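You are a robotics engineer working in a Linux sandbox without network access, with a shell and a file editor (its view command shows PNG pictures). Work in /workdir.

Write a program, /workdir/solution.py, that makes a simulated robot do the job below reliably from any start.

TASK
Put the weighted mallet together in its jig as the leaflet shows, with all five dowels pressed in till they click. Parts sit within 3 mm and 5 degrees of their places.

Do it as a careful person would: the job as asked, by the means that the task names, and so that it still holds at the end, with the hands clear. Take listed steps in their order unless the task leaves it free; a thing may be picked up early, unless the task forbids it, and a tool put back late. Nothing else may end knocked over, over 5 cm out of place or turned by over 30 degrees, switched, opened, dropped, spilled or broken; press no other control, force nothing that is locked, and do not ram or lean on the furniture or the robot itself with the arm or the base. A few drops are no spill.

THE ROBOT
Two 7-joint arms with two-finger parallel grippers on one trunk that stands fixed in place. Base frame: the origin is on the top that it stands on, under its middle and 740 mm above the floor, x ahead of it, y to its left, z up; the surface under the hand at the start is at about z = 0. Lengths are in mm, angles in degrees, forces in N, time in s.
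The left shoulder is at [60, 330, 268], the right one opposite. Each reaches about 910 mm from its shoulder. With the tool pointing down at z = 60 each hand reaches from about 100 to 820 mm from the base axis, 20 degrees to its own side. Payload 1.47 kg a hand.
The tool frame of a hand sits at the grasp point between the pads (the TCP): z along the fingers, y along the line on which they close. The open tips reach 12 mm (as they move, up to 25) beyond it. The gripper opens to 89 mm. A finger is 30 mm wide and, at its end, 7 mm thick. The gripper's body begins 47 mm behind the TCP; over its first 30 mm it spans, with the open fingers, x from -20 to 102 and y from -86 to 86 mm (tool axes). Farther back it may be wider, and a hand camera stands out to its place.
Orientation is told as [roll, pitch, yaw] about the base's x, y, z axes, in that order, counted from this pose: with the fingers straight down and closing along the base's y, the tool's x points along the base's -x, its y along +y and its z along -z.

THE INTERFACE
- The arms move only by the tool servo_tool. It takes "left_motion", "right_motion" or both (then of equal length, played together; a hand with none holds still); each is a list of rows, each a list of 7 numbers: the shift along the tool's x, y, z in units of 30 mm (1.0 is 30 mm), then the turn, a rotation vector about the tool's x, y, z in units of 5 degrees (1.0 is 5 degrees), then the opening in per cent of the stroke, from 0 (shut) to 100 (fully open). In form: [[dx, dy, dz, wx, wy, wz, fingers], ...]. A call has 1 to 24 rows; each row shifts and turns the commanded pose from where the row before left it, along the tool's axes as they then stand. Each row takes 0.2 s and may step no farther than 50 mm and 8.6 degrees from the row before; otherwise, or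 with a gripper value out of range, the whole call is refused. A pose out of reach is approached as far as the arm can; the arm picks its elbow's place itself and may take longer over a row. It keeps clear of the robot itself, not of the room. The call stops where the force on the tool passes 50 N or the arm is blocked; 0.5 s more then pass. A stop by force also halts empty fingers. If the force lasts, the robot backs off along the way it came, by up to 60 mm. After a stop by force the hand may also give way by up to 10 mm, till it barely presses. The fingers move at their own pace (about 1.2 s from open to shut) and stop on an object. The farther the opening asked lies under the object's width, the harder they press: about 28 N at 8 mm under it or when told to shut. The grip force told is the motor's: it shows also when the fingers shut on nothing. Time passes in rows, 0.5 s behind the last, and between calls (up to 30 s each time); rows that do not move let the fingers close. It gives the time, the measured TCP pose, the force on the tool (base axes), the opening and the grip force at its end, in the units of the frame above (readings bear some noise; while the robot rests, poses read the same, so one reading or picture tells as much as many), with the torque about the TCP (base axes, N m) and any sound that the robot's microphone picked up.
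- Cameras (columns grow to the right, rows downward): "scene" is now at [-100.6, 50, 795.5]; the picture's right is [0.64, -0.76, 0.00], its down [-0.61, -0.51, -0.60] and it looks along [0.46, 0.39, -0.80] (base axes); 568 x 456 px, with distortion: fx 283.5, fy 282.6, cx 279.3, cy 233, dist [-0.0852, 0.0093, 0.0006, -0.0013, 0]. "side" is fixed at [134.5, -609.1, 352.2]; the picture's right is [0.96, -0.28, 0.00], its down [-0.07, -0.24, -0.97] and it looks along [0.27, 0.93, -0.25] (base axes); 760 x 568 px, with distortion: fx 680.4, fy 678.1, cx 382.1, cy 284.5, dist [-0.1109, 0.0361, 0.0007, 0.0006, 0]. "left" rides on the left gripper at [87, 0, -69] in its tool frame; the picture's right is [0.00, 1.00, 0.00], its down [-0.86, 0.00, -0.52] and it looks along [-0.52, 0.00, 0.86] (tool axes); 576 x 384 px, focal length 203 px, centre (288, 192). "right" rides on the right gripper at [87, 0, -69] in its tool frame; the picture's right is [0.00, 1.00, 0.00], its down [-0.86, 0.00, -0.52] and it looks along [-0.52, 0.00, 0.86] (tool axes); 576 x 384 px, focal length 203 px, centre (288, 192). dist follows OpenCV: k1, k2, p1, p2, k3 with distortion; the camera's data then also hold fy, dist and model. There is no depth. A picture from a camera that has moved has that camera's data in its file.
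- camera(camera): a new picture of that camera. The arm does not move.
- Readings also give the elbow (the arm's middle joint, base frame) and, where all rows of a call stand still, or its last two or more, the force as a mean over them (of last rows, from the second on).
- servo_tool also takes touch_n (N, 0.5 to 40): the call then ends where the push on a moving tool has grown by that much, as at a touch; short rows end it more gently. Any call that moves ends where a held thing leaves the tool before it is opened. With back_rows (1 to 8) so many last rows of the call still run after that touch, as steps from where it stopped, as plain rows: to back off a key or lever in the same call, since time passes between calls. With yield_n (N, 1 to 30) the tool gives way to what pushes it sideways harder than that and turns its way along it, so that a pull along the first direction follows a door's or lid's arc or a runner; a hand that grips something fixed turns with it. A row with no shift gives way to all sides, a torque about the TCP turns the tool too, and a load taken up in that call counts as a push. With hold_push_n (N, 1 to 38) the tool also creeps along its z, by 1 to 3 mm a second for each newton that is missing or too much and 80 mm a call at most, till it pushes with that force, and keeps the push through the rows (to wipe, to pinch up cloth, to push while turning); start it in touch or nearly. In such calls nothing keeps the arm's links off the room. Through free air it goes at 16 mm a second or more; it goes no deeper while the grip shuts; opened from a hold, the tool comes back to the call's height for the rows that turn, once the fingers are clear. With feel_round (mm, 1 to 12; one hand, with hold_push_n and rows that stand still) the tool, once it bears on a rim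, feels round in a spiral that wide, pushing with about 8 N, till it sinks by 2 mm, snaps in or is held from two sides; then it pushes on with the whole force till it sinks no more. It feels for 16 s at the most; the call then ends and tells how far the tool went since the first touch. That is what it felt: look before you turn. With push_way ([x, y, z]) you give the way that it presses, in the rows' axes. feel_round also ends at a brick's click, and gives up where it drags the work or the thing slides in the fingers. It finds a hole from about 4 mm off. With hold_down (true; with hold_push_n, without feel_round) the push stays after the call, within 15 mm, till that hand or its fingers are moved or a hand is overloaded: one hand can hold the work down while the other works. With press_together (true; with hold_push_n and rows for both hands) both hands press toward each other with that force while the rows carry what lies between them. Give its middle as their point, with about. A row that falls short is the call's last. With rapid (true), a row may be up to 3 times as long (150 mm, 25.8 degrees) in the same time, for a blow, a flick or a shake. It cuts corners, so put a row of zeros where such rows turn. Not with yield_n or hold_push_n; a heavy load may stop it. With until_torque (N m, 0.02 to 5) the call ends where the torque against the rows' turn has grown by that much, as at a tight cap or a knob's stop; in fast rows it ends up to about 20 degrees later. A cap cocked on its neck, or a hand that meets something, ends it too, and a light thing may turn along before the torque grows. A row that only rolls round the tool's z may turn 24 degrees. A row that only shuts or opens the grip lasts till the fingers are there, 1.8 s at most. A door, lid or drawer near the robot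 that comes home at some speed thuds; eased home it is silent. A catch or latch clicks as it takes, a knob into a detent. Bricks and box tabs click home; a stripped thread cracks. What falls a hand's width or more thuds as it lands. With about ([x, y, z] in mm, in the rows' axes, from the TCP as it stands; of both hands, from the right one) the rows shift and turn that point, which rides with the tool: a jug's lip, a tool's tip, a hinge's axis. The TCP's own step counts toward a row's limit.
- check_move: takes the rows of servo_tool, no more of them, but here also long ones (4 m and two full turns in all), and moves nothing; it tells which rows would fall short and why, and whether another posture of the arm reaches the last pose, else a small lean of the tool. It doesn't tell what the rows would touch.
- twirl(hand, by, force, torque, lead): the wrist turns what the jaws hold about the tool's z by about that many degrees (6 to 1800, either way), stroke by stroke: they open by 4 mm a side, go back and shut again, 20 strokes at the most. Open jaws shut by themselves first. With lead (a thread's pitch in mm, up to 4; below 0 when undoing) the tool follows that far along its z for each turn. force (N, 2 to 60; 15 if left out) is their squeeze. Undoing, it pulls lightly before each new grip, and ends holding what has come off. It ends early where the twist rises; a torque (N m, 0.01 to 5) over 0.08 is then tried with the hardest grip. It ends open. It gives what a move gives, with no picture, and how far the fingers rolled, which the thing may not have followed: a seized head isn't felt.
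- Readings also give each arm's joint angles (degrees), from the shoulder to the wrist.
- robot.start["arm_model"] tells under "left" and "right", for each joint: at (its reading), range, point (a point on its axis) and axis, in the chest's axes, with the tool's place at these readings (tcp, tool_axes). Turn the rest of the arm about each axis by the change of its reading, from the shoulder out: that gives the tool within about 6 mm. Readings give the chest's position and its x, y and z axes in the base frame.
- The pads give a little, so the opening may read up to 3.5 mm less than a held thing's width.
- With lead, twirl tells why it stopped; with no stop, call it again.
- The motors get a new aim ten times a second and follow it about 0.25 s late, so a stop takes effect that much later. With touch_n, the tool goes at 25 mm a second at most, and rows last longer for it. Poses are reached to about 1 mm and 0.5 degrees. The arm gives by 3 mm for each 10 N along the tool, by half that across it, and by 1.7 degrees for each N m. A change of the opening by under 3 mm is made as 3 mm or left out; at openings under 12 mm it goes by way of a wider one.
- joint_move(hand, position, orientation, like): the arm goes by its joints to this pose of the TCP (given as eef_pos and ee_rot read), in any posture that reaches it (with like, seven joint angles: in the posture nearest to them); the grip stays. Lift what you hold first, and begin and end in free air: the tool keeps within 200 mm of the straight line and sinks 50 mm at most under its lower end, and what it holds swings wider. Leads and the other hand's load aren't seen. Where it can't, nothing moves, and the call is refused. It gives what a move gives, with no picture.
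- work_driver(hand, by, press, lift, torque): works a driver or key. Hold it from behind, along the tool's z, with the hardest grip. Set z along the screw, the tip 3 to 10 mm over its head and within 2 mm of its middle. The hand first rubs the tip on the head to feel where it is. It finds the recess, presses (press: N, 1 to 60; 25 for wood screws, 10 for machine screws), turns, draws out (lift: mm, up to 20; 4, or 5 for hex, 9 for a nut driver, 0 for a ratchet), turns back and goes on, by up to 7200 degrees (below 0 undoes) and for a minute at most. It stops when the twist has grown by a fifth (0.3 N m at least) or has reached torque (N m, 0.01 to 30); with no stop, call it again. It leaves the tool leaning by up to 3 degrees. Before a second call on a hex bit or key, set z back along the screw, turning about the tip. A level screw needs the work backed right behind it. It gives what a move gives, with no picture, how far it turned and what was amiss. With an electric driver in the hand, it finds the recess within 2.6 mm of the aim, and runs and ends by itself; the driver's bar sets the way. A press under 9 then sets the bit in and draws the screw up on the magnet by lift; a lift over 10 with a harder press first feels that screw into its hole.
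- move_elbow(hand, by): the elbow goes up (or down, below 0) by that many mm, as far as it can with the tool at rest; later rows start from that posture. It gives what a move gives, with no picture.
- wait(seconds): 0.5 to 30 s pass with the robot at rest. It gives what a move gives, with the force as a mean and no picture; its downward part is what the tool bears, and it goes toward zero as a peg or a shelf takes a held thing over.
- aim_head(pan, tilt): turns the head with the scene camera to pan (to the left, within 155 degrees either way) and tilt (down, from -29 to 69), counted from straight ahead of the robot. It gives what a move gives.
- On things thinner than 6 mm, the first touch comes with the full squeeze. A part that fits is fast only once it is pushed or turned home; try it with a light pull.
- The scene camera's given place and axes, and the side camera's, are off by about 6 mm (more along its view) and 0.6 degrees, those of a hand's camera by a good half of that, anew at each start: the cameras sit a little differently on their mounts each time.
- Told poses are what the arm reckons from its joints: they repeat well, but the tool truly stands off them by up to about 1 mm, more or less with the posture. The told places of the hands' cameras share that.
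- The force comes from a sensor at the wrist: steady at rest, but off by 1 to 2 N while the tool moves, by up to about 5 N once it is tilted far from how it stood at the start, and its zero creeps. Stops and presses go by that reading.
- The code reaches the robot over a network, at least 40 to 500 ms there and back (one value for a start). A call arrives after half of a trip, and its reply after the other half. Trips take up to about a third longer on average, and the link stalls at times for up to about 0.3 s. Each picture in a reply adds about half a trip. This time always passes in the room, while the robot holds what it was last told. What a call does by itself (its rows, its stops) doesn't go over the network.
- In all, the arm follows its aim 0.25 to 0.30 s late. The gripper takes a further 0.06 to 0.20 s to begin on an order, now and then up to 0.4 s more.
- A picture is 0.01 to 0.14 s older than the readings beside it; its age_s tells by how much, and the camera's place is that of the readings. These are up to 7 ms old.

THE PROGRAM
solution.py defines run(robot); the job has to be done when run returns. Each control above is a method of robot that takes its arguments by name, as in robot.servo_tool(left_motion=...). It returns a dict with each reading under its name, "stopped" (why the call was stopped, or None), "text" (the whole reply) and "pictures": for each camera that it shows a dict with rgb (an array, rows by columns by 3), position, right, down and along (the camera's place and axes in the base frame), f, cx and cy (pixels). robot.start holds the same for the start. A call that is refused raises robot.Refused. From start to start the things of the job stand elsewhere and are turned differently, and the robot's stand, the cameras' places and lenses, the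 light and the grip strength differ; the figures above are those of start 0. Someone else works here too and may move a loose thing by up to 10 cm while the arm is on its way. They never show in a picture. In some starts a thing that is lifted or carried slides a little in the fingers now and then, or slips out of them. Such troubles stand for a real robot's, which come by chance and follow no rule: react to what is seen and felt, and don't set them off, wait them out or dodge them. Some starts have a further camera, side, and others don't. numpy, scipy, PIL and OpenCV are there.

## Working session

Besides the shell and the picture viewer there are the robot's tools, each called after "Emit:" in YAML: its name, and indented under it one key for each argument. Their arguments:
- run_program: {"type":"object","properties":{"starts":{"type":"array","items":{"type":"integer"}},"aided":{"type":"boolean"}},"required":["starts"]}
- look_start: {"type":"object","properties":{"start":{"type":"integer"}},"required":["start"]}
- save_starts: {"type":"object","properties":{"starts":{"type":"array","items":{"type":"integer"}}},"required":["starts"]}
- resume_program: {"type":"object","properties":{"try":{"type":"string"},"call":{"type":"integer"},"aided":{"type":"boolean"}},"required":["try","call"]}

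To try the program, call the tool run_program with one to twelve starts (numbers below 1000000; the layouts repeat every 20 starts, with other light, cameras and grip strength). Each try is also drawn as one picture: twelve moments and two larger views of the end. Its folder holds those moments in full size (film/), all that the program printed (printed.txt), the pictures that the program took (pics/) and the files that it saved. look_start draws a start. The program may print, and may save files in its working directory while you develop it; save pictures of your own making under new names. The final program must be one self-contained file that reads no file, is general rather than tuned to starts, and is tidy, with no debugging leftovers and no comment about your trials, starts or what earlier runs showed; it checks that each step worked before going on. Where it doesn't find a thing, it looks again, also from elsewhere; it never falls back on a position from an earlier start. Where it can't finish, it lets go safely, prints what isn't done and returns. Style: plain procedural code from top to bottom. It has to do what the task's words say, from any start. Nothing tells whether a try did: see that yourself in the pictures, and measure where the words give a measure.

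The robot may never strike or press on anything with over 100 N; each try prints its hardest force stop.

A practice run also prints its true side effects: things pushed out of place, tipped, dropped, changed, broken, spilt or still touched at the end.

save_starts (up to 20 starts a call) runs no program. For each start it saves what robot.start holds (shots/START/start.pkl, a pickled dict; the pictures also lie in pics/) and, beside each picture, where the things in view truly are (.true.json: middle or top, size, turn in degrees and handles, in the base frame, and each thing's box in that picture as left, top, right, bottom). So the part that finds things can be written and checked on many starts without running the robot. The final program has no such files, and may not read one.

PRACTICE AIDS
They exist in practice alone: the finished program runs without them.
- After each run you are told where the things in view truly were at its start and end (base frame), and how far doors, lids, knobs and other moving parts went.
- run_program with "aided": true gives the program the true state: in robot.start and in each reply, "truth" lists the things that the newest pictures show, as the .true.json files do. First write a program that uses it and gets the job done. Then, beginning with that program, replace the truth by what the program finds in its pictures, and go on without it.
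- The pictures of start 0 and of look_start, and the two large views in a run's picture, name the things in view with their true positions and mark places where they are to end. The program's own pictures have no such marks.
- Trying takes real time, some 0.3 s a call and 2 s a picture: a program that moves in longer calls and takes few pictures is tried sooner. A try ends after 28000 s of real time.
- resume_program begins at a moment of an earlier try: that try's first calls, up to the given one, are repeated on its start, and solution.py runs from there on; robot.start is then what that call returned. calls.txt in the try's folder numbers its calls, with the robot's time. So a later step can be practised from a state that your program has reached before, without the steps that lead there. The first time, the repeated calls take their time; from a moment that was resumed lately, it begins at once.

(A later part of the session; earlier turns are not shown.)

View /workdir/v/scenes0.png

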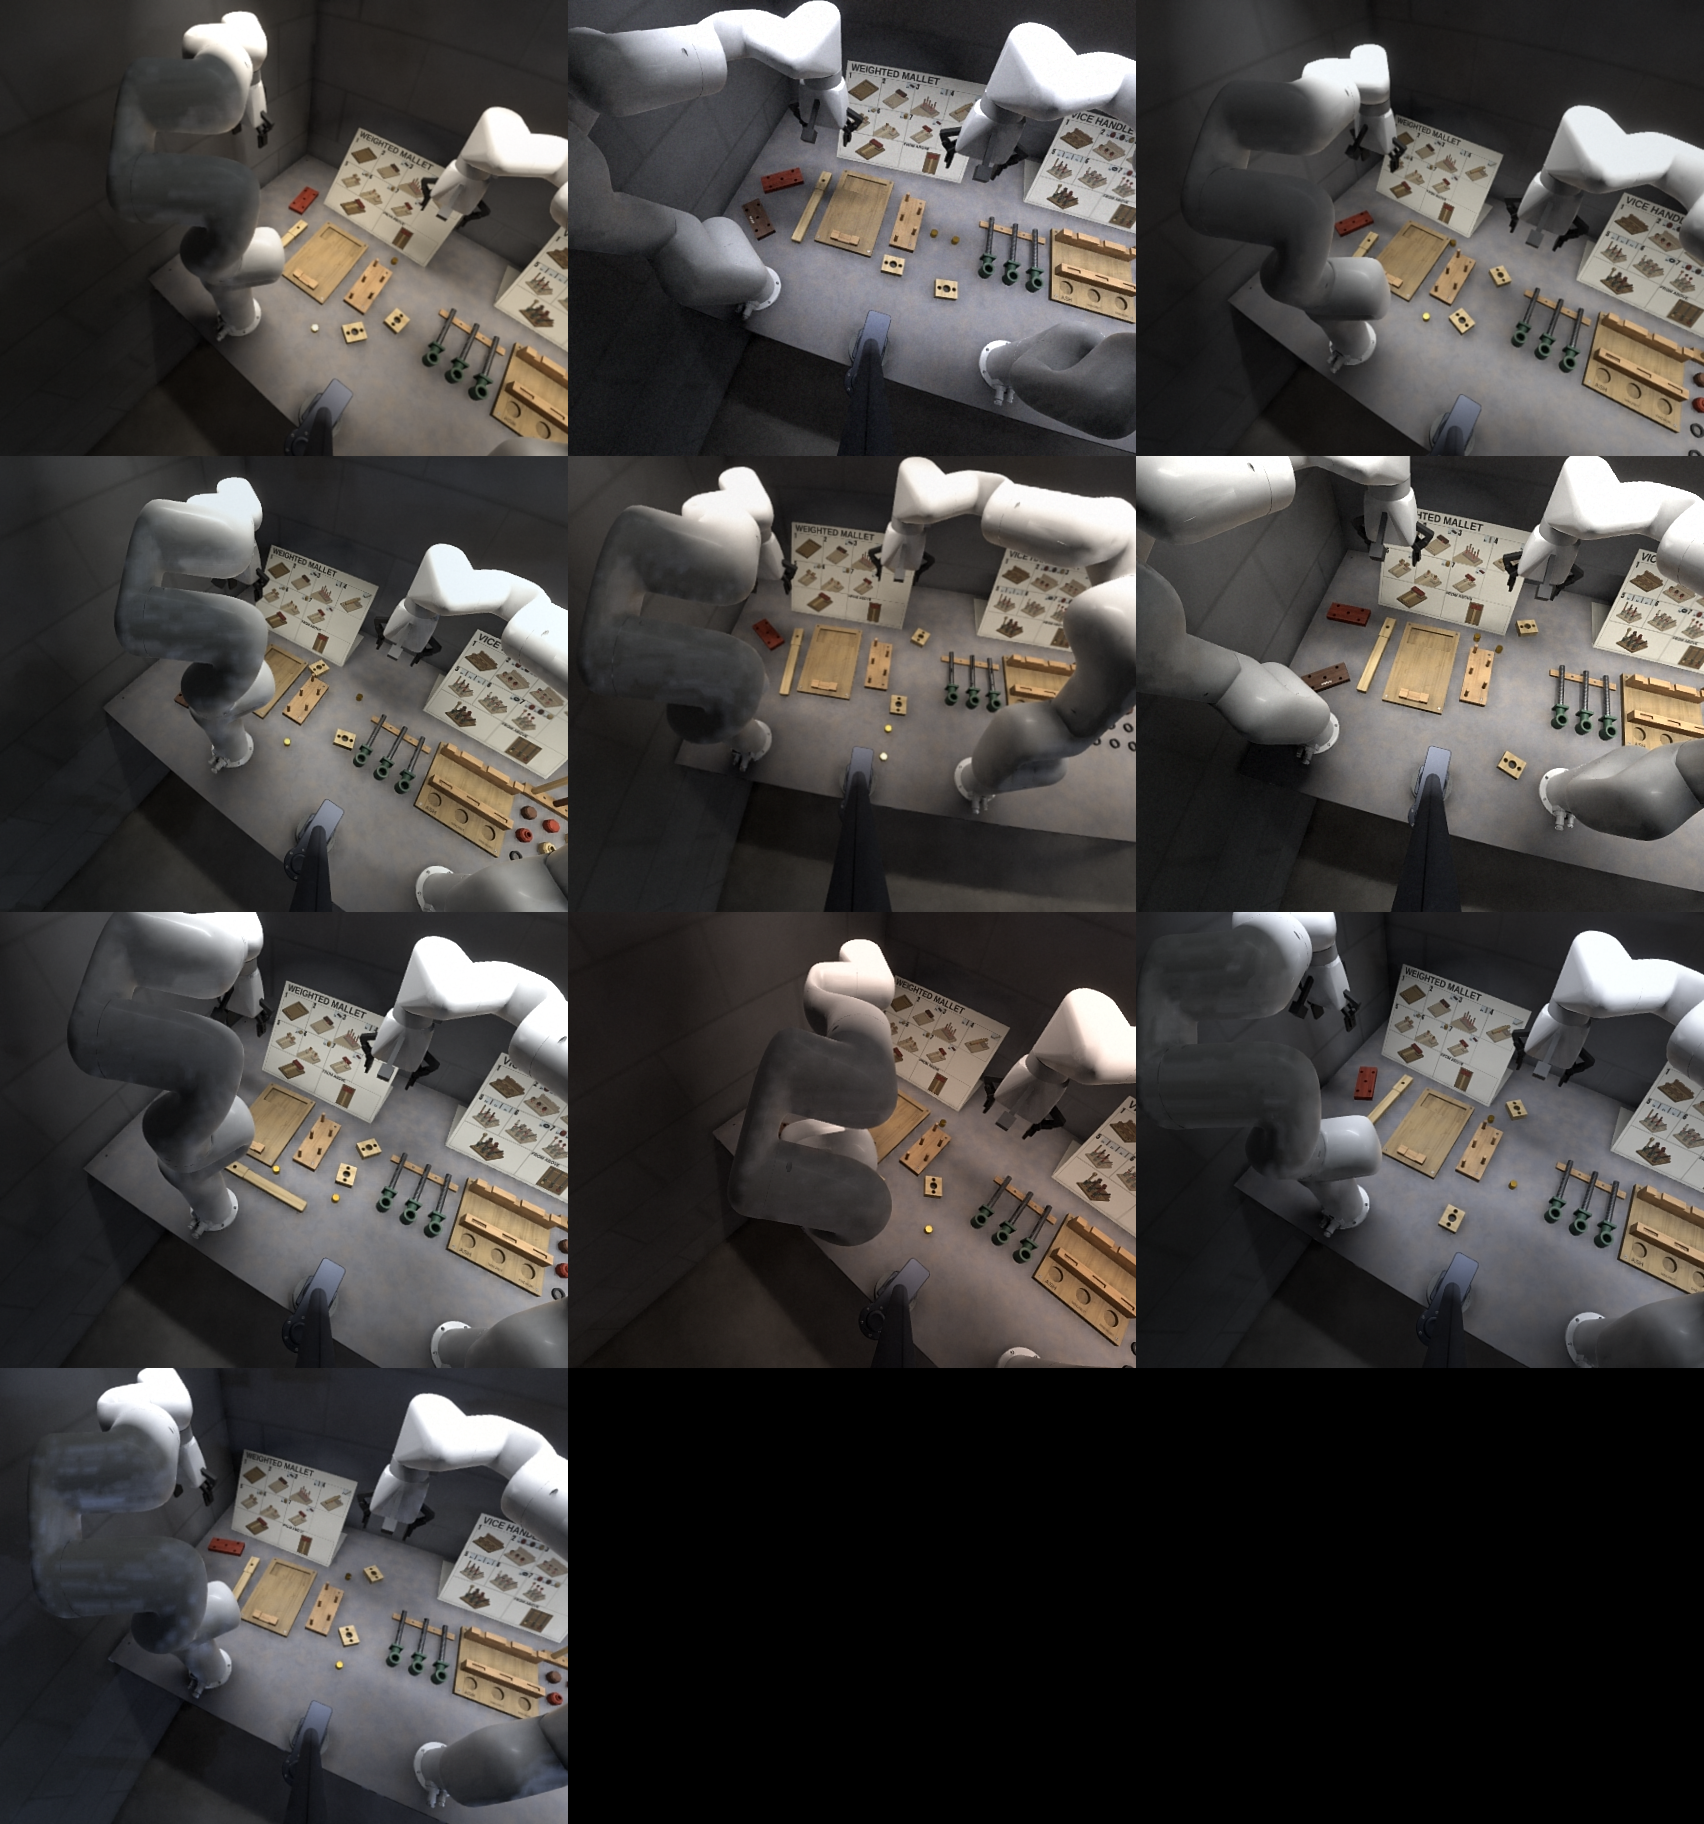

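View /workdir/v/scenes1.png

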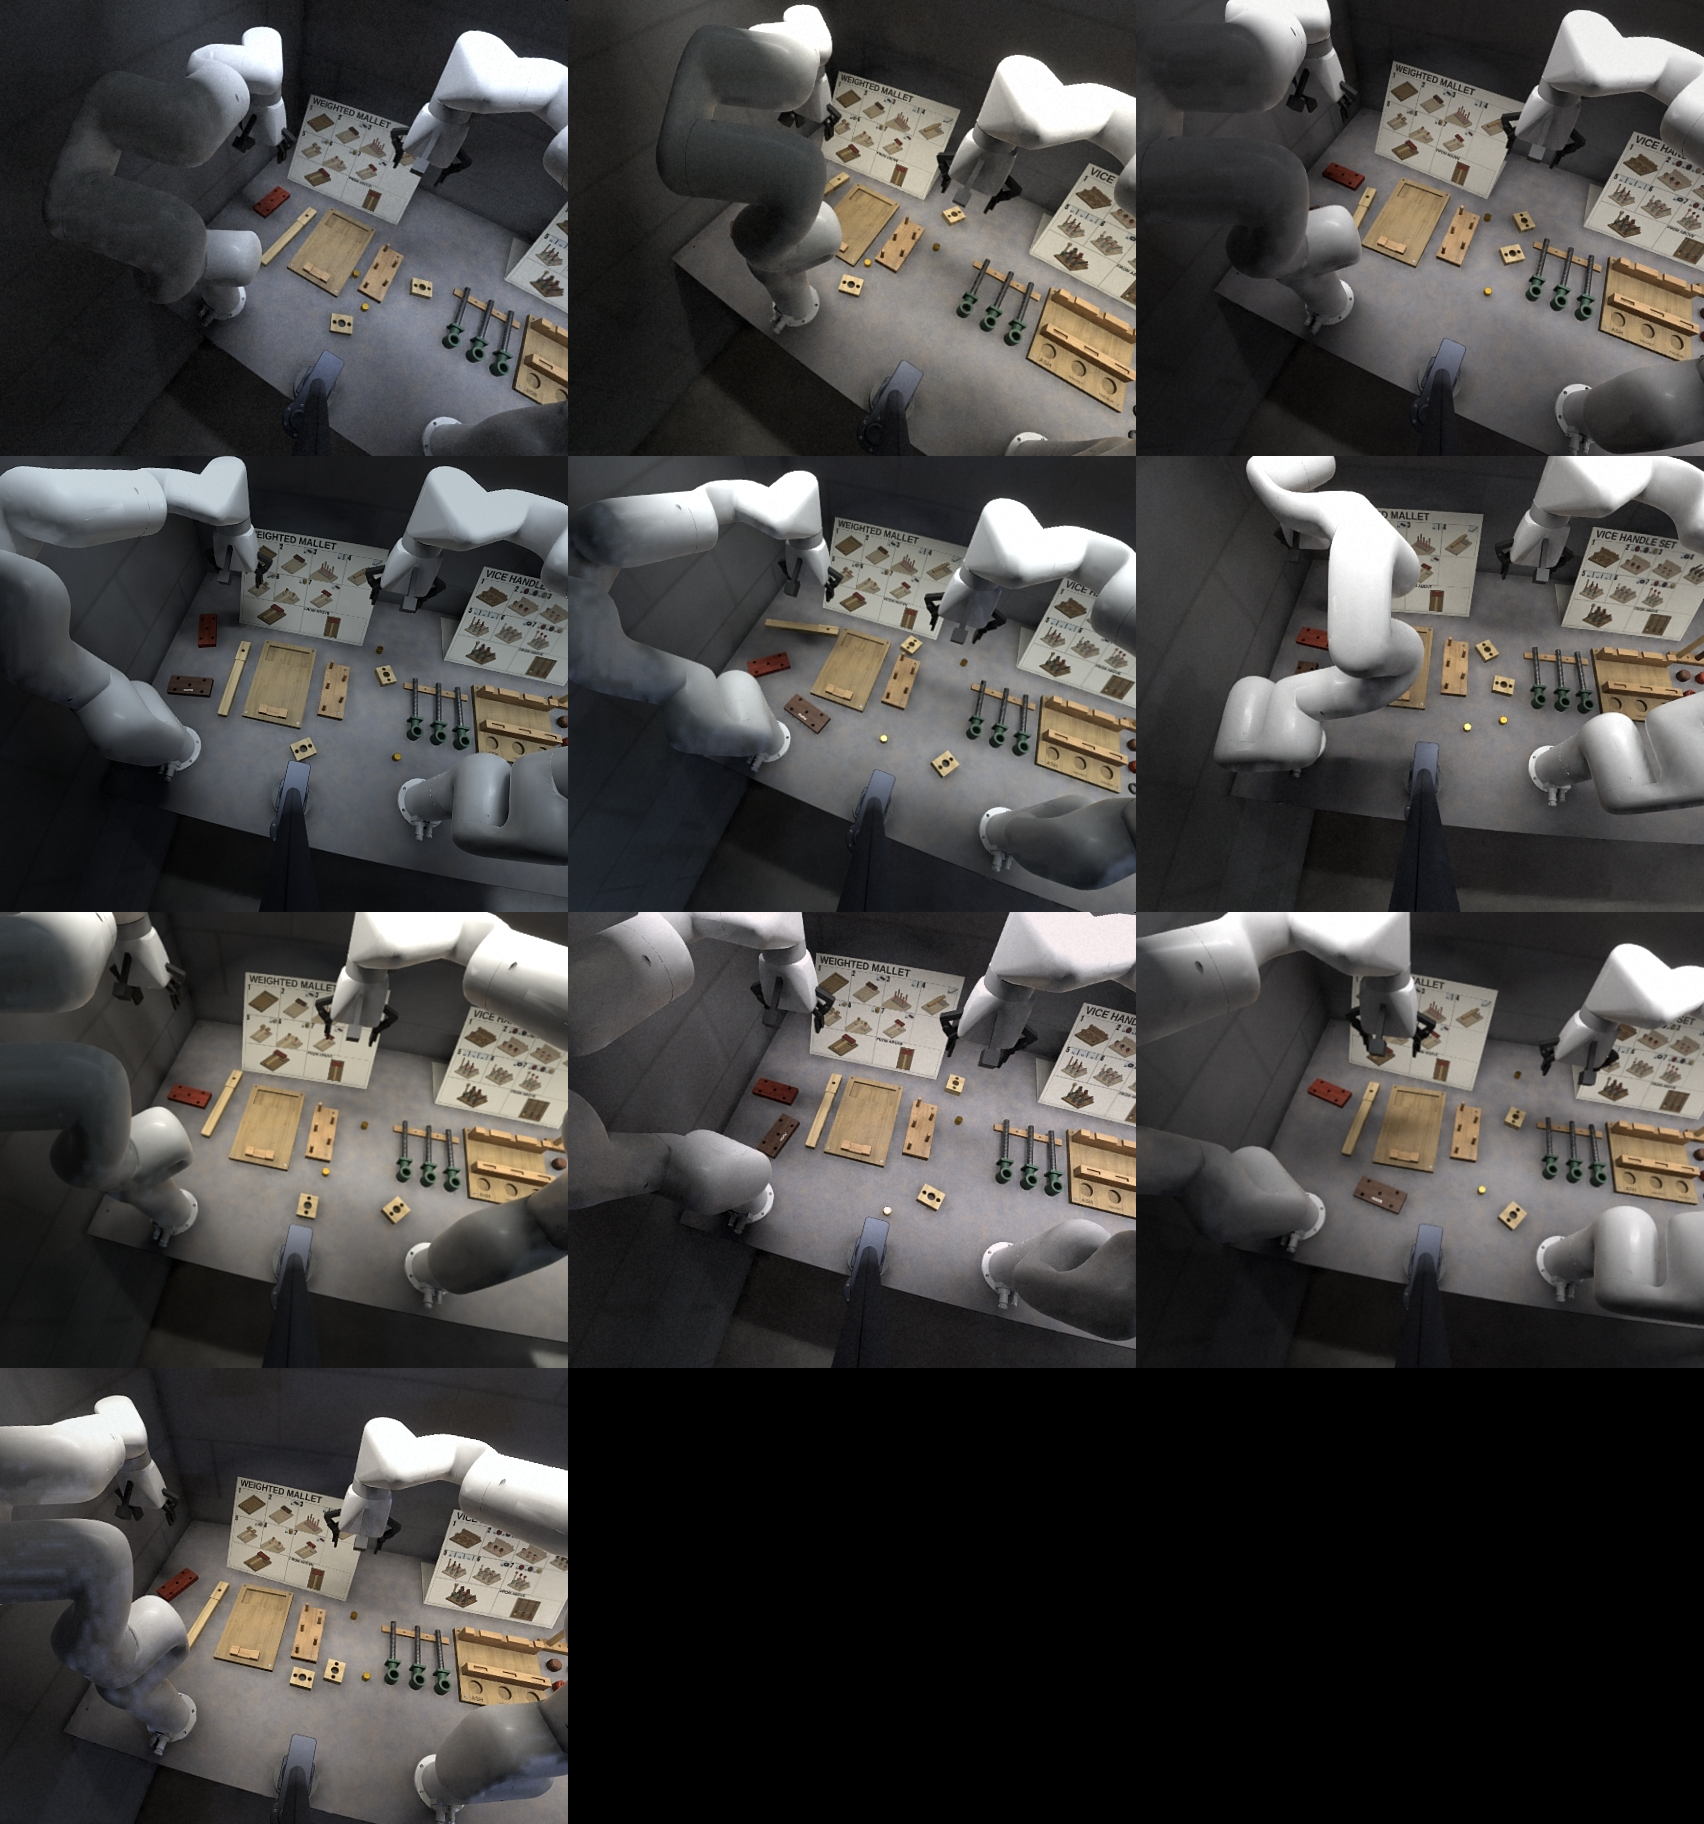

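```bash
cd /workdir; cat > base.py <<'EOF'
import math, pickle
import numpy as np, cv2
from scipy.spatial.transform import Rotation as Rot
R0 = np.diag([-1.0, 1.0, -1.0])
CAM_P = np.array([87.0, 0, -69.0])
def rpy(r, p, y):
    return Rot.from_euler('xyz', [r, p, y], degrees=True).as_matrix() @ R0
S = {}
def note(r):
    S['r'] = r
    return r
def pose(h):
    r = S['r']
    return np.array(r[h + '_eef_pos'], float), rpy(*r[h + '_ee_rot'])
def rows_to(p0, R0_, p1, R1, g, step=40.0, turn=8.0):
    rv = Rot.from_matrix(R0_.T @ R1).as_rotvec()
    n = max(1, math.ceil(np.linalg.norm(p1 - p0) / step), math.ceil(np.degrees(np.linalg.norm(rv)) / turn))
    rows = []
    for i in range(n):
        Ri = R0_ @ Rot.from_rotvec(rv * i / n).as_matrix()
        d = Ri.T @ (p1 - p0) / n
        rows.append([*(d / 30).tolist(), *(np.degrees(rv) / n / 5).tolist(), g])
    return rows
def go(robot, h, p, R, g=100, **kw):
    p0, Ra = pose(h)
    rows = rows_to(p0, Ra, np.array(p, float), R, g, kw.pop('step', 40.0))
    while rows:
        r = note(robot.servo_tool(**{h + '_motion': rows[:24]}, **kw))
        rows = rows[24:]
        if r['stopped']:
            print('stopped', r['stopped']); break
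    print('go', h, np.round(p, 1), '->', r[h + '_eef_pos'], r[h + '_ee_rot'], r[h + '_joint angles'], 'F', r[h+'_contact_force'], 'gap', r[h+'_finger_gap'], 't', r['time_s'], list(r.get('pictures', {})))
    return r
N = [0]
def snap(robot, cam, name):
    r = robot.camera(camera=cam)
    pic = r['pictures'][cam]
    pickle.dump({'pic': pic, 'r': {k: v for k, v in S['r'].items() if k != 'pictures'}, 'truth': r.get('truth')}, open(f'{name}.pkl', 'wb'))
    return r
EOF
cat > ex1.py <<'EOF'
def run(robot):
    note(robot.start)
    r = go(robot, 'right', [350, -300, 300], rpy(0, 0, 0))
    print(r['text'])
    r = go(robot, 'left', [420, 80, 300], rpy(0, 0, 0))
    r = snap(robot, 'left', 'a0'); print(r['text']); print(r.keys())
    go(robot, 'left', [530, 75, 230], rpy(0, -25, 0)); snap(robot, 'left', 'a1')
    for i, (y, x, z) in enumerate([(180, 590, 235), (75, 590, 235), (-30, 590, 235), (-30, 555, 170), (75, 555, 170), (180, 555, 170), (160, 520, 100), (0, 520, 100)]):
        go(robot, 'left', [x, y, z], rpy(0, -15, 0)); snap(robot, 'left', f'b{i}')
    go(robot, 'left', [470, 140, 130], rpy(0, 0, 0)); snap(robot, 'left', 'c0')
    go(robot, 'left', [470, 140, 70], rpy(0, 0, 0)); snap(robot, 'left', 'c1')
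    go(robot, 'left', [400, 140, 90], rpy(0, 30, 0)); snap(robot, 'left', 'c2')
    go(robot, 'left', [330, 140, 150], rpy(0, 30, 0)); snap(robot, 'left', 'c3')
    go(robot, 'left', [300, 140, 90], rpy(0, 0, 0)); snap(robot, 'left', 'c4')
    go(robot, 'left', [380, 0, 120], rpy(0, 0, 0)); snap(robot, 'left', 'c5')
    go(robot, 'left', [400, 282, 80], rpy(0, 0, 0)); snap(robot, 'left', 'c6')
    go(robot, 'left', [411, 411, 60], rpy(0, 0, 0)); snap(robot, 'left', 'c7')
    go(robot, 'left', [290, 422, 60], rpy(0, 0, 0)); snap(robot, 'left', 'c8')
    go(robot, 'left', [300, 200, 200], rpy(0, 0, 0))
    go(robot, 'left', [233, 0, 60], rpy(0, 0, 0)); snap(robot, 'left', 'c9')
    go(robot, 'left', [300, 0, 200], rpy(0, 0, 0))
EOF
cat base.py ex1.py > solution.py
```

```text
(no output)
```

Emit:
run_program:
  starts: [1]
  aided: true

```text
start 1: the program ran to its end; ended at 42 s after 43 calls; force stops 0; side effects: none; picture: runs/002_start1/film.png
truly, at the start (base frame, mm): marked cheek middle [256.0, 422.0, 9.0], turned -132.0 degrees; mallet handle middle [348.0, 282.0, 11.0], turned -91.0 degrees; red cheek middle [411.0, 411.0, 9.0], turned -54.0 degrees; core block middle [209.0, -153.0, 11.0], turned -171.0 degrees; brass weight middle [369.0, -91.0, 11.0], turned 90.0 degrees; core block middle [233.0, 0.0, 11.0], turned 3.0 degrees; brass weight middle [366.0, -155.0, 11.0], turned 89.0 degrees; dowel middle [308.0, 12.0, 31.0], turned -90.0 degrees; dowel middle [344.0, -32.0, 31.0], turned -90.0 degrees; dowel middle [380.0, 12.0, 31.0], turned -90.0 degrees; dowel middle [416.0, -32.0, 31.0], turned -90.0 degrees; dowel middle [452.0, 12.0, 31.0], turned -90.0 degrees; vice screw middle [376.0, -251.0, 18.0], turned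 -89.0 degrees; leaflet middle [669.0, 73.0, 133.0], turned -87.0 degrees; vice screw middle [376.0, -321.0, 18.0], turned -91.0 degrees; vice screw middle [376.0, -386.0, 18.0], turned -88.0 degrees
truly, at the end (base frame, mm): marked cheek middle [256.0, 422.0, 9.0], turned -132.0 degrees; mallet handle middle [348.0, 282.0, 11.0], turned -91.0 degrees; red cheek middle [411.0, 411.0, 9.0], turned -54.0 degrees; core block middle [209.0, -153.0, 11.0], turned -171.0 degrees; brass weight middle [369.0, -91.0, 11.0], turned 90.0 degrees; core block middle [233.0, 0.0, 11.0], turned 3.0 degrees; brass weight middle [366.0, -155.0, 11.0], turned 89.0 degrees; dowel middle [308.0, 12.0, 31.0], turned -90.0 degrees; dowel middle [344.0, -32.0, 31.0], turned -90.0 degrees; dowel middle [380.0, 12.0, 31.0], turned -90.0 degrees; dowel middle [416.0, -32.0, 31.0], turned -90.0 degrees; dowel middle [452.0, 12.0, 31.0], turned -90.0 degrees; vice screw middle [376.0, -321.0, 18.0], turned -91.0 degrees; vice screw middle [376.0, -251.0, 18.0], turned -89.0 degrees; vice screw middle [376.0, -386.0, 18.0], turned -88.0 degrees; leaflet middle [669.0, 73.0, 133.0], turned -87.0 degrees
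.9 []
go left [555 180 170] -> [554.6, 180.6, 170.5] [0.1, -15.0, 0.0] [29.9, 4.1, -11.9, 126.9, -6.8, 34.9, -156.7] F [-0.2, 0.5, -0.2] gap 88.7 t 16.2 []
go left [520 160 100] -> [521.4, 159.7, 99.8] [0.3, -15.0, 0.1] [31.7, 8.3, -10.5, 135.3, -11.1, 23.1, -148.6] F [0.0, 0.0, 0.4] gap 88.7 t 17.6 []
go left [520   0 100] -> [519.2, 0.4, 100.1] [-0.2, -15.0, 0.1] [45.9, 20.6, -8.6, 116.9, -11.7, 31.3, -132.4] F [0.0, 0.1, 0.3] gap 88.7 t 19.1 []
go left [470 140 130] -> [469.9, 140.2, 130.9] [-0.3, -0.2, -0.3] [32.2, 4.0, -7.5, 129.6, 0.9, 46.2, -156.1] F [-0.1, 0.0, 0.2] gap 88.7 t 20.6 []
go left [470 140  70] -> [469.5, 140.6, 69.4] [0.3, 0.0, 0.3] [36.3, 11.6, -11.4, 131.9, 3.3, 36.8, -157.2] F [-0.1, -0.1, 0.3] gap 88.7 t 21.7 []
go left [400 140  90] -> [400.4, 139.1, 90.3] [-0.1, 30.0, -0.1] [30.5, 18.0, -8.2, 117.6, 14.1, 73.2, -165.4] F [-0.3, -0.1, 0.3] gap 88.7 t 23.4 []
go left [330 140 150] -> [329.5, 140.1, 149.9] [0.2, 30.2, 0.1] [32.5, 1.1, -6.2, 128.9, 13.1, 77.9, -159.6] F [-0.4, -0.1, 0.2] gap 88.7 t 24.8 []
go left [300 140  90] -> [300.4, 139.8, 90.1] [0.0, 0.0, 0.1] [35.2, -17.5, 3.4, 160.3, 1.6, 37.2, -142.8] F [-0.3, -0.1, -0.1] gap 88.7 t 26.3 []
go left [380   0 120] -> [380.0, 0.1, 120.4] [0.0, 0.0, 0.1] [37.9, 6.6, 8.1, 128.2, -1.3, 45.2, -133.0] F [-0.1, 0.1, 0.1] gap 88.7 t 28.8 []
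go left [400 282  80] -> [401.2, 280.3, 79.0] [0.0, -0.1, -0.1] [18.9, -8.0, -11.0, 153.7, -2.7, 34.2, -169.8] F [0.0, -0.1, 0.3] gap 88.7 t 32.0 []
go left [411 411  60] -> [411.4, 412.1, 60.5] [-0.2, 0.0, -0.2] [69.1, -13.4, -85.3, 150.1, -24.6, 33.5, -175.3] F [-0.1, 0.6, 0.1] gap 88.7 t 33.5 []
stopped stopped in row 2 (left hand): the arm was blocked (forearm on something outside); the commanded pose is now the measured one
go left [290 422  60] -> [397.5, 409.1, 59.3] [0.3, 0.3, -0.9] [60.2, -13.5, -76.6, 152.8, -25.3, 33.2, -175.4] F [0.0, -0.2, -0.1] gap 88.7 t 35.4 []
stopped stopped in row 2 (left hand): the arm was blocked (forearm on something outside); the commanded pose is now the measured one
go left [300 200 200] -> [390.9, 394.9, 66.8] [0.7, 0.4, -1.2] [56.1, -17.9, -70.8, 153.9, -30.7, 36.4, -169.4] F [0.0, -0.2, -0.1] gap 88.7 t 36.4 []
go left [233   0  60] -> [233.7, 1.2, 60.4] [-0.1, -0.2, -0.2] [86.8, 0.0, -24.6, 149.0, -0.2, 30.8, -117.8] F [0.2, 0.2, 0.1] gap 88.7 t 40.0 []
go left [300   0 200] -> [299.9, 0.1, 199.9] [-0.1, -0.2, 0.4] [85.1, -11.6, -29.7, 132.5, -6.9, 57.6, -120.1] F [-0.5, -0.1, -0.1] gap 88.7 t 42.4 []
```

View /workdir/runs/002_start1/film.png

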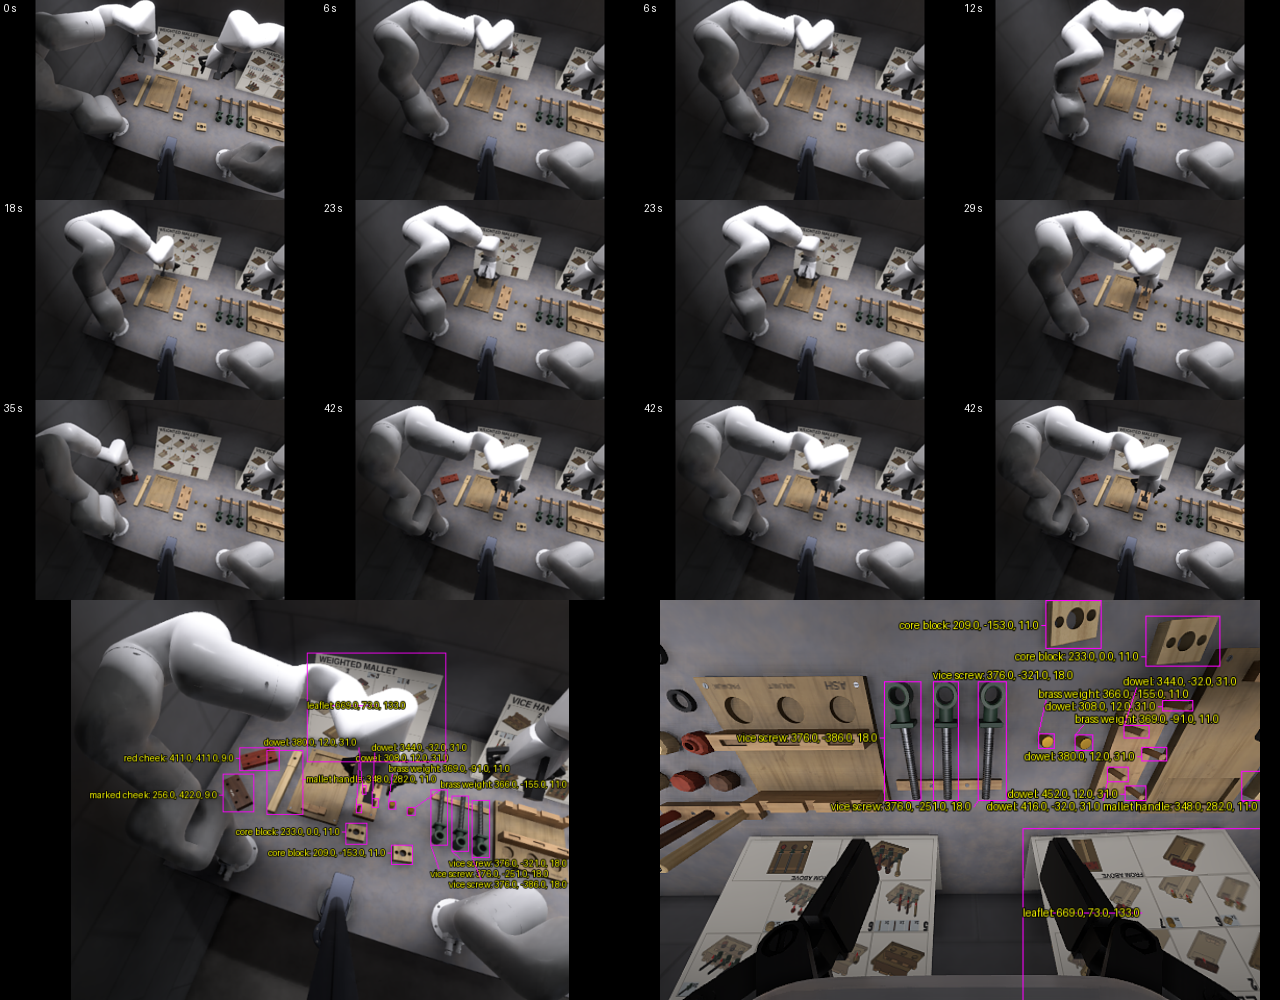

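```bash
cd /workdir/runs/002_start1; ls . pics film; head -60 printed.txt; cat calls.txt | head -20; ls ..
```

```text
.:
a0.pkl
a1.pkl
b0.pkl
b1.pkl
b2.pkl
b3.pkl
b4.pkl
b5.pkl
b6.pkl
b7.pkl
c0.pkl
c1.pkl
c2.pkl
c3.pkl
c4.pkl
c5.pkl
c6.pkl
c7.pkl
c8.pkl
c9.pkl
calls.txt
film
film.png
pics
printed.txt
solution.py

film:
00_0s.png
01_6s.png
02_6s.png
03_12s.png
04_18s.png
05_23s.png
06_23s.png
07_29s.png
08_35s.png
09_42s.png
10_42s.png
11_42s.png

pics:
000_left.json
000_left.png
000_right.json
000_right.png
000_scene.json
000_scene.png
000_side.json
000_side.png
003_left.json
003_left.png
006_left.json
006_left.png
008_left.json
008_left.png
010_left.json
010_left.png
013_left.json
013_left.png
015_left.json
015_left.png
017_left.json
017_left.png
019_left.json
019_left.png
022_left.json
022_left.png
024_left.json
024_left.png
026_left.json
026_left.png
028_left.json
028_left.png
031_left.json
031_left.png
033_left.json
033_left.png
035_left.json
035_left.png
038_left.json
038_left.png
040_left.json
040_left.png
042_left.json
042_left.png
045_left.json
045_left.png
048_left.json
048_left.png
go right [ 350 -300  300] -> [350.0, -300.4, 299.5] [0.1, 0.0, 0.0] [37.9, -41.4, -23.2, 137.3, -15.1, 81.9, -157.8] F [0.3, 0.5, -0.1] gap 88.7 t 2.1 []
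time_s: 2.1
left_eef_pos: [398.5, 235.1, 271.5]
left_ee_rot: [0.0, 0.0, 0.0]
left_contact_force: [0.0, 0.1, 0.1]
left_moment: [-0.02, 0.0, 0.0]
left_finger_gap: 88.7
left_grasp_force: 0.0
left_joint angles: [36.4, -25.9, -17.5, 133.3, -8.0, 71.6, -156.9]
left_elbow: [3.1, 392.1, 553.9]
right_eef_pos: [350.0, -300.4, 299.5]
right_ee_rot: [0.1, 0.0, 0.0]
right_contact_force: [0.3, 0.5, -0.1]
right_moment: [-0.08, 0.06, 0.01]
right_finger_gap: 88.7
right_grasp_force: 0.1
right_joint angles: [37.9, -41.4, -23.2, 137.3, -15.1, 81.9, -157.8]
right_elbow: [-52.0, -442.9, 520.1]
right joints allow a turn about the tool's z of: [360.0, -90.0]
chest position: [-0.0, 0.0, 268.0]
chest axes: [[1.0, -0.0001, 0.0], [0.0001, 1.0, 0.0], [0.0, 0.0, 1.0]]
head pan, tilt: [18.2, 62.0]
go left [420  80 300] -> [420.4, 81.2, 300.0] [0.0, 0.0, 0.0] [43.5, -8.1, -8.3, 113.8, -1.2, 74.2, -144.3] F [0.1, 0.2, 0.1] gap 88.7 t 4.3 []
taken
dict_keys(['stopped', 'text', 'taken', 'truth', 'pictures'])
go left [530  75 230] -> [529.8, 74.8, 230.7] [-0.1, -24.9, -0.1] [39.9, -0.7, -7.9, 124.9, -22.1, 36.2, -132.5] F [0.0, 0.0, -0.1] gap 88.7 t 5.9 []
go left [590 180 235] -> [589.7, 179.0, 234.1] [-0.1, -15.3, 0.0] [30.9, 5.3, -14.0, 114.4, -4.2, 45.8, -160.3] F [-0.1, 0.0, 0.0] gap 88.7 t 8.2 []
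go left [590  75 235] -> [590.6, 75.7, 234.9] [0.1, -14.7, 0.2] [35.9, 13.3, -8.9, 103.5, -6.3, 50.6, -148.9] F [0.0, 0.2, 0.1] gap 88.7 t 10.3 []
go left [590 -30 235] -> [589.7, -30.4, 235.5] [0.3, -15.0, 0.0] [43.8, 24.4, -8.4, 87.5, -6.8, 56.5, -140.3] F [0.0, 0.3, 0.1] gap 88.7 t 11.7 []
go left [555 -30 170] -> [555.4, -30.8, 169.6] [-0.2, -15.0, 0.1] [45.1, 22.4, -7.4, 101.4, -8.9, 44.8, -135.7] F [0.0, -0.2, 0.1] gap 88.7 t 13.6 []
go left [555  75 170] -> [555.0, 74.9, 170.4] [-0.2, -15.1, -0.3] [37.5, 11.5, -8.7, 117.1, -8.6, 38.4, -145.0] F [0.0, 0.0, 0.3] gap 88.7 t 14.9 []
go left [555 180 170] -> [554.6, 180.6, 170.5] [0.1, -15.0, 0.0] [29.9, 4.1, -11.9, 126.9, -6.8, 34.9, -156.7] F [-0.2, 0.5, -0.2] gap 88.7 t 16.2 []
go left [520 160 100] -> [521.4, 159.7, 99.8] [0.3, -15.0, 0.1] [31.7, 8.3, -10.5, 135.3, -11.1, 23.1, -148.6] F [0.0, 0.0, 0.4] gap 88.7 t 17.6 []
go left [520   0 100] -> [519.2, 0.4, 100.1] [-0.2, -15.0, 0.1] [45.9, 20.6, -8.6, 116.9, -11.7, 31.3, -132.4] F [0.0, 0.1, 0.3] gap 88.7 t 19.1 []
go left [470 140 130] -> [469.9, 140.2, 130.9] [-0.3, -0.2, -0.3] [32.2, 4.0, -7.5, 129.6, 0.9, 46.2, -156.1] F [-0.1, 0.0, 0.2] gap 88.7 t 20.6 []
go left [470 140  70] -> [469.5, 140.6, 69.4] [0.3, 0.0, 0.3] [36.3, 11.6, -11.4, 131.9, 3.3, 36.8, -157.2] F [-0.1, -0.1, 0.3] gap 88.7 t 21.7 []
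go left [400 140  90] -> [400.4, 139.1, 90.3] [-0.1, 30.0, -0.1] [30.5, 18.0, -8.2, 117.6, 14.1, 73.2, -165.4] F [-0.3, -0.1, 0.3] gap 88.7 t 23.4 []
go left [330 140 150] -> [329.5, 140.1, 149.9] [0.2, 30.2, 0.1] [32.5, 1.1, -6.2, 128.9, 13.1, 77.9, -159.6] F [-0.4, -0.1, 0.2] gap 88.7 t 24.8 []
go left [300 140  90] -> [300.4, 139.8, 90.1] [0.0, 0.0, 0.1] [35.2, -17.5, 3.4, 160.3, 1.6, 37.2, -142.8] F [-0.3, -0.1, -0.1] gap 88.7 t 26.3 []
go left [380   0 120] -> [380.0, 0.1, 120.4] [0.0, 0.0, 0.1] [37.9, 6.6, 8.1, 128.2, -1.3, 45.2, -133.0] F [-0.1, 0.1, 0.1] gap 88.7 t 28.8 []
go left [400 282  80] -> [401.2, 280.3, 79.0] [0.0, -0.1, -0.1] [18.9, -8.0, -11.0, 153.7, -2.7, 34.2, -169.8] F [0.0, -0.1, 0.3] gap 88.7 t 32.0 []
go left [411 411  60] -> [411.4, 412.1, 60.5] [-0.2, 0.0, -0.2] [69.1, -13.4, -85.3, 150.1, -24.6, 33.5, -175.3] F [-0.1, 0.6, 0.1] gap 88.7 t 33.5 []
stopped stopped in row 2 (left hand): the arm was blocked (forearm on something outside); the commanded pose is now the measured one
go left [290 422  60] -> [397.5, 409.1, 59.3] [0.3, 0.3, -0.9] [60.2, -13.5, -76.6, 152.8, -25.3, 33.2, -175.4] F [0.0, -0.2, -0.1] gap 88.7 t 35.4 []
stopped stopped in row 2 (left hand): the arm was blocked (forearm on something outside); the commanded pose is now the measured one
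go left [300 200 200] -> [390.9, 394.9, 66.8] [0.7, 0.4, -1.2] [56.1, -17.9, -70.8, 153.9, -30.7, 36.4, -169.4] F [0.0, -0.2, -0.1] gap 88.7 t 36.4 []
go left [233   0  60] -> [233.7, 1.2, 60.4] [-0.1, -0.2, -0.2] [86.8, 0.0, -24.6, 149.0, -0.2, 30.8, -117.8] F [0.2, 0.2, 0.1] gap 88.7 t 40.0 []
go left [300   0 200] -> [299.9, 0.1, 199.9] [-0.1, -0.2, 0.4] [85.1, -11.6, -29.7, 132.5, -6.9, 57.6, -120.1] F [-0.5, -0.1, -0.1] gap 88.7 t 42.4 []
1 2.1 s servo_tool
2 4.3 s servo_tool
3 4.4 s camera
4 5.9 s servo_tool
5 5.9 s camera
6 8.2 s servo_tool
7 8.3 s camera
8 10.3 s servo_tool
9 10.4 s camera
10 11.7 s servo_tool
11 11.7 s camera
12 13.6 s servo_tool
13 13.7 s camera
14 14.9 s servo_tool
15 15.0 s camera
16 16.2 s servo_tool
17 16.3 s camera
18 17.6 s servo_tool
19 17.6 s camera
20 19.1 s servo_tool
002_start1
```

```bash
cd /workdir; cat > tools.py <<'EOF'
import pickle, numpy as np, cv2
def load(p): return pickle.load(open(p,'rb'))
def sheet(ims, cols, path, scale=1):
    ims=[cv2.resize(i,None,fx=scale,fy=scale,interpolation=cv2.INTER_CUBIC) if scale!=1 else i for i in ims]
    h=max(i.shape[0] for i in ims); w=max(i.shape[1] for i in ims)
    out=np.zeros((h*((len(ims)+cols-1)//cols),w*cols,3),np.uint8)
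    for k,i in enumerate(ims):
        if i.ndim==2: i=np.dstack([i]*3)
        out[(k//cols)*h:(k//cols)*h+i.shape[0],(k%cols)*w:(k%cols)*w+i.shape[1]]=i
    cv2.imwrite(path,out[:,:,::-1])
EOF
python -c "
from tools import *
d='runs/002_start1/'
sheet([load(d+n+'.pkl')['pic']['rgb'][::-1,::-1] for n in ['a1','b0','b1','b2']],2,'v/a.png',1.7)
sheet([load(d+n+'.pkl')['pic']['rgb'][::-1,::-1] for n in ['b3','b4','b5','b6']],2,'v/b.png',1.7)
"
```

```text
(no output)
```

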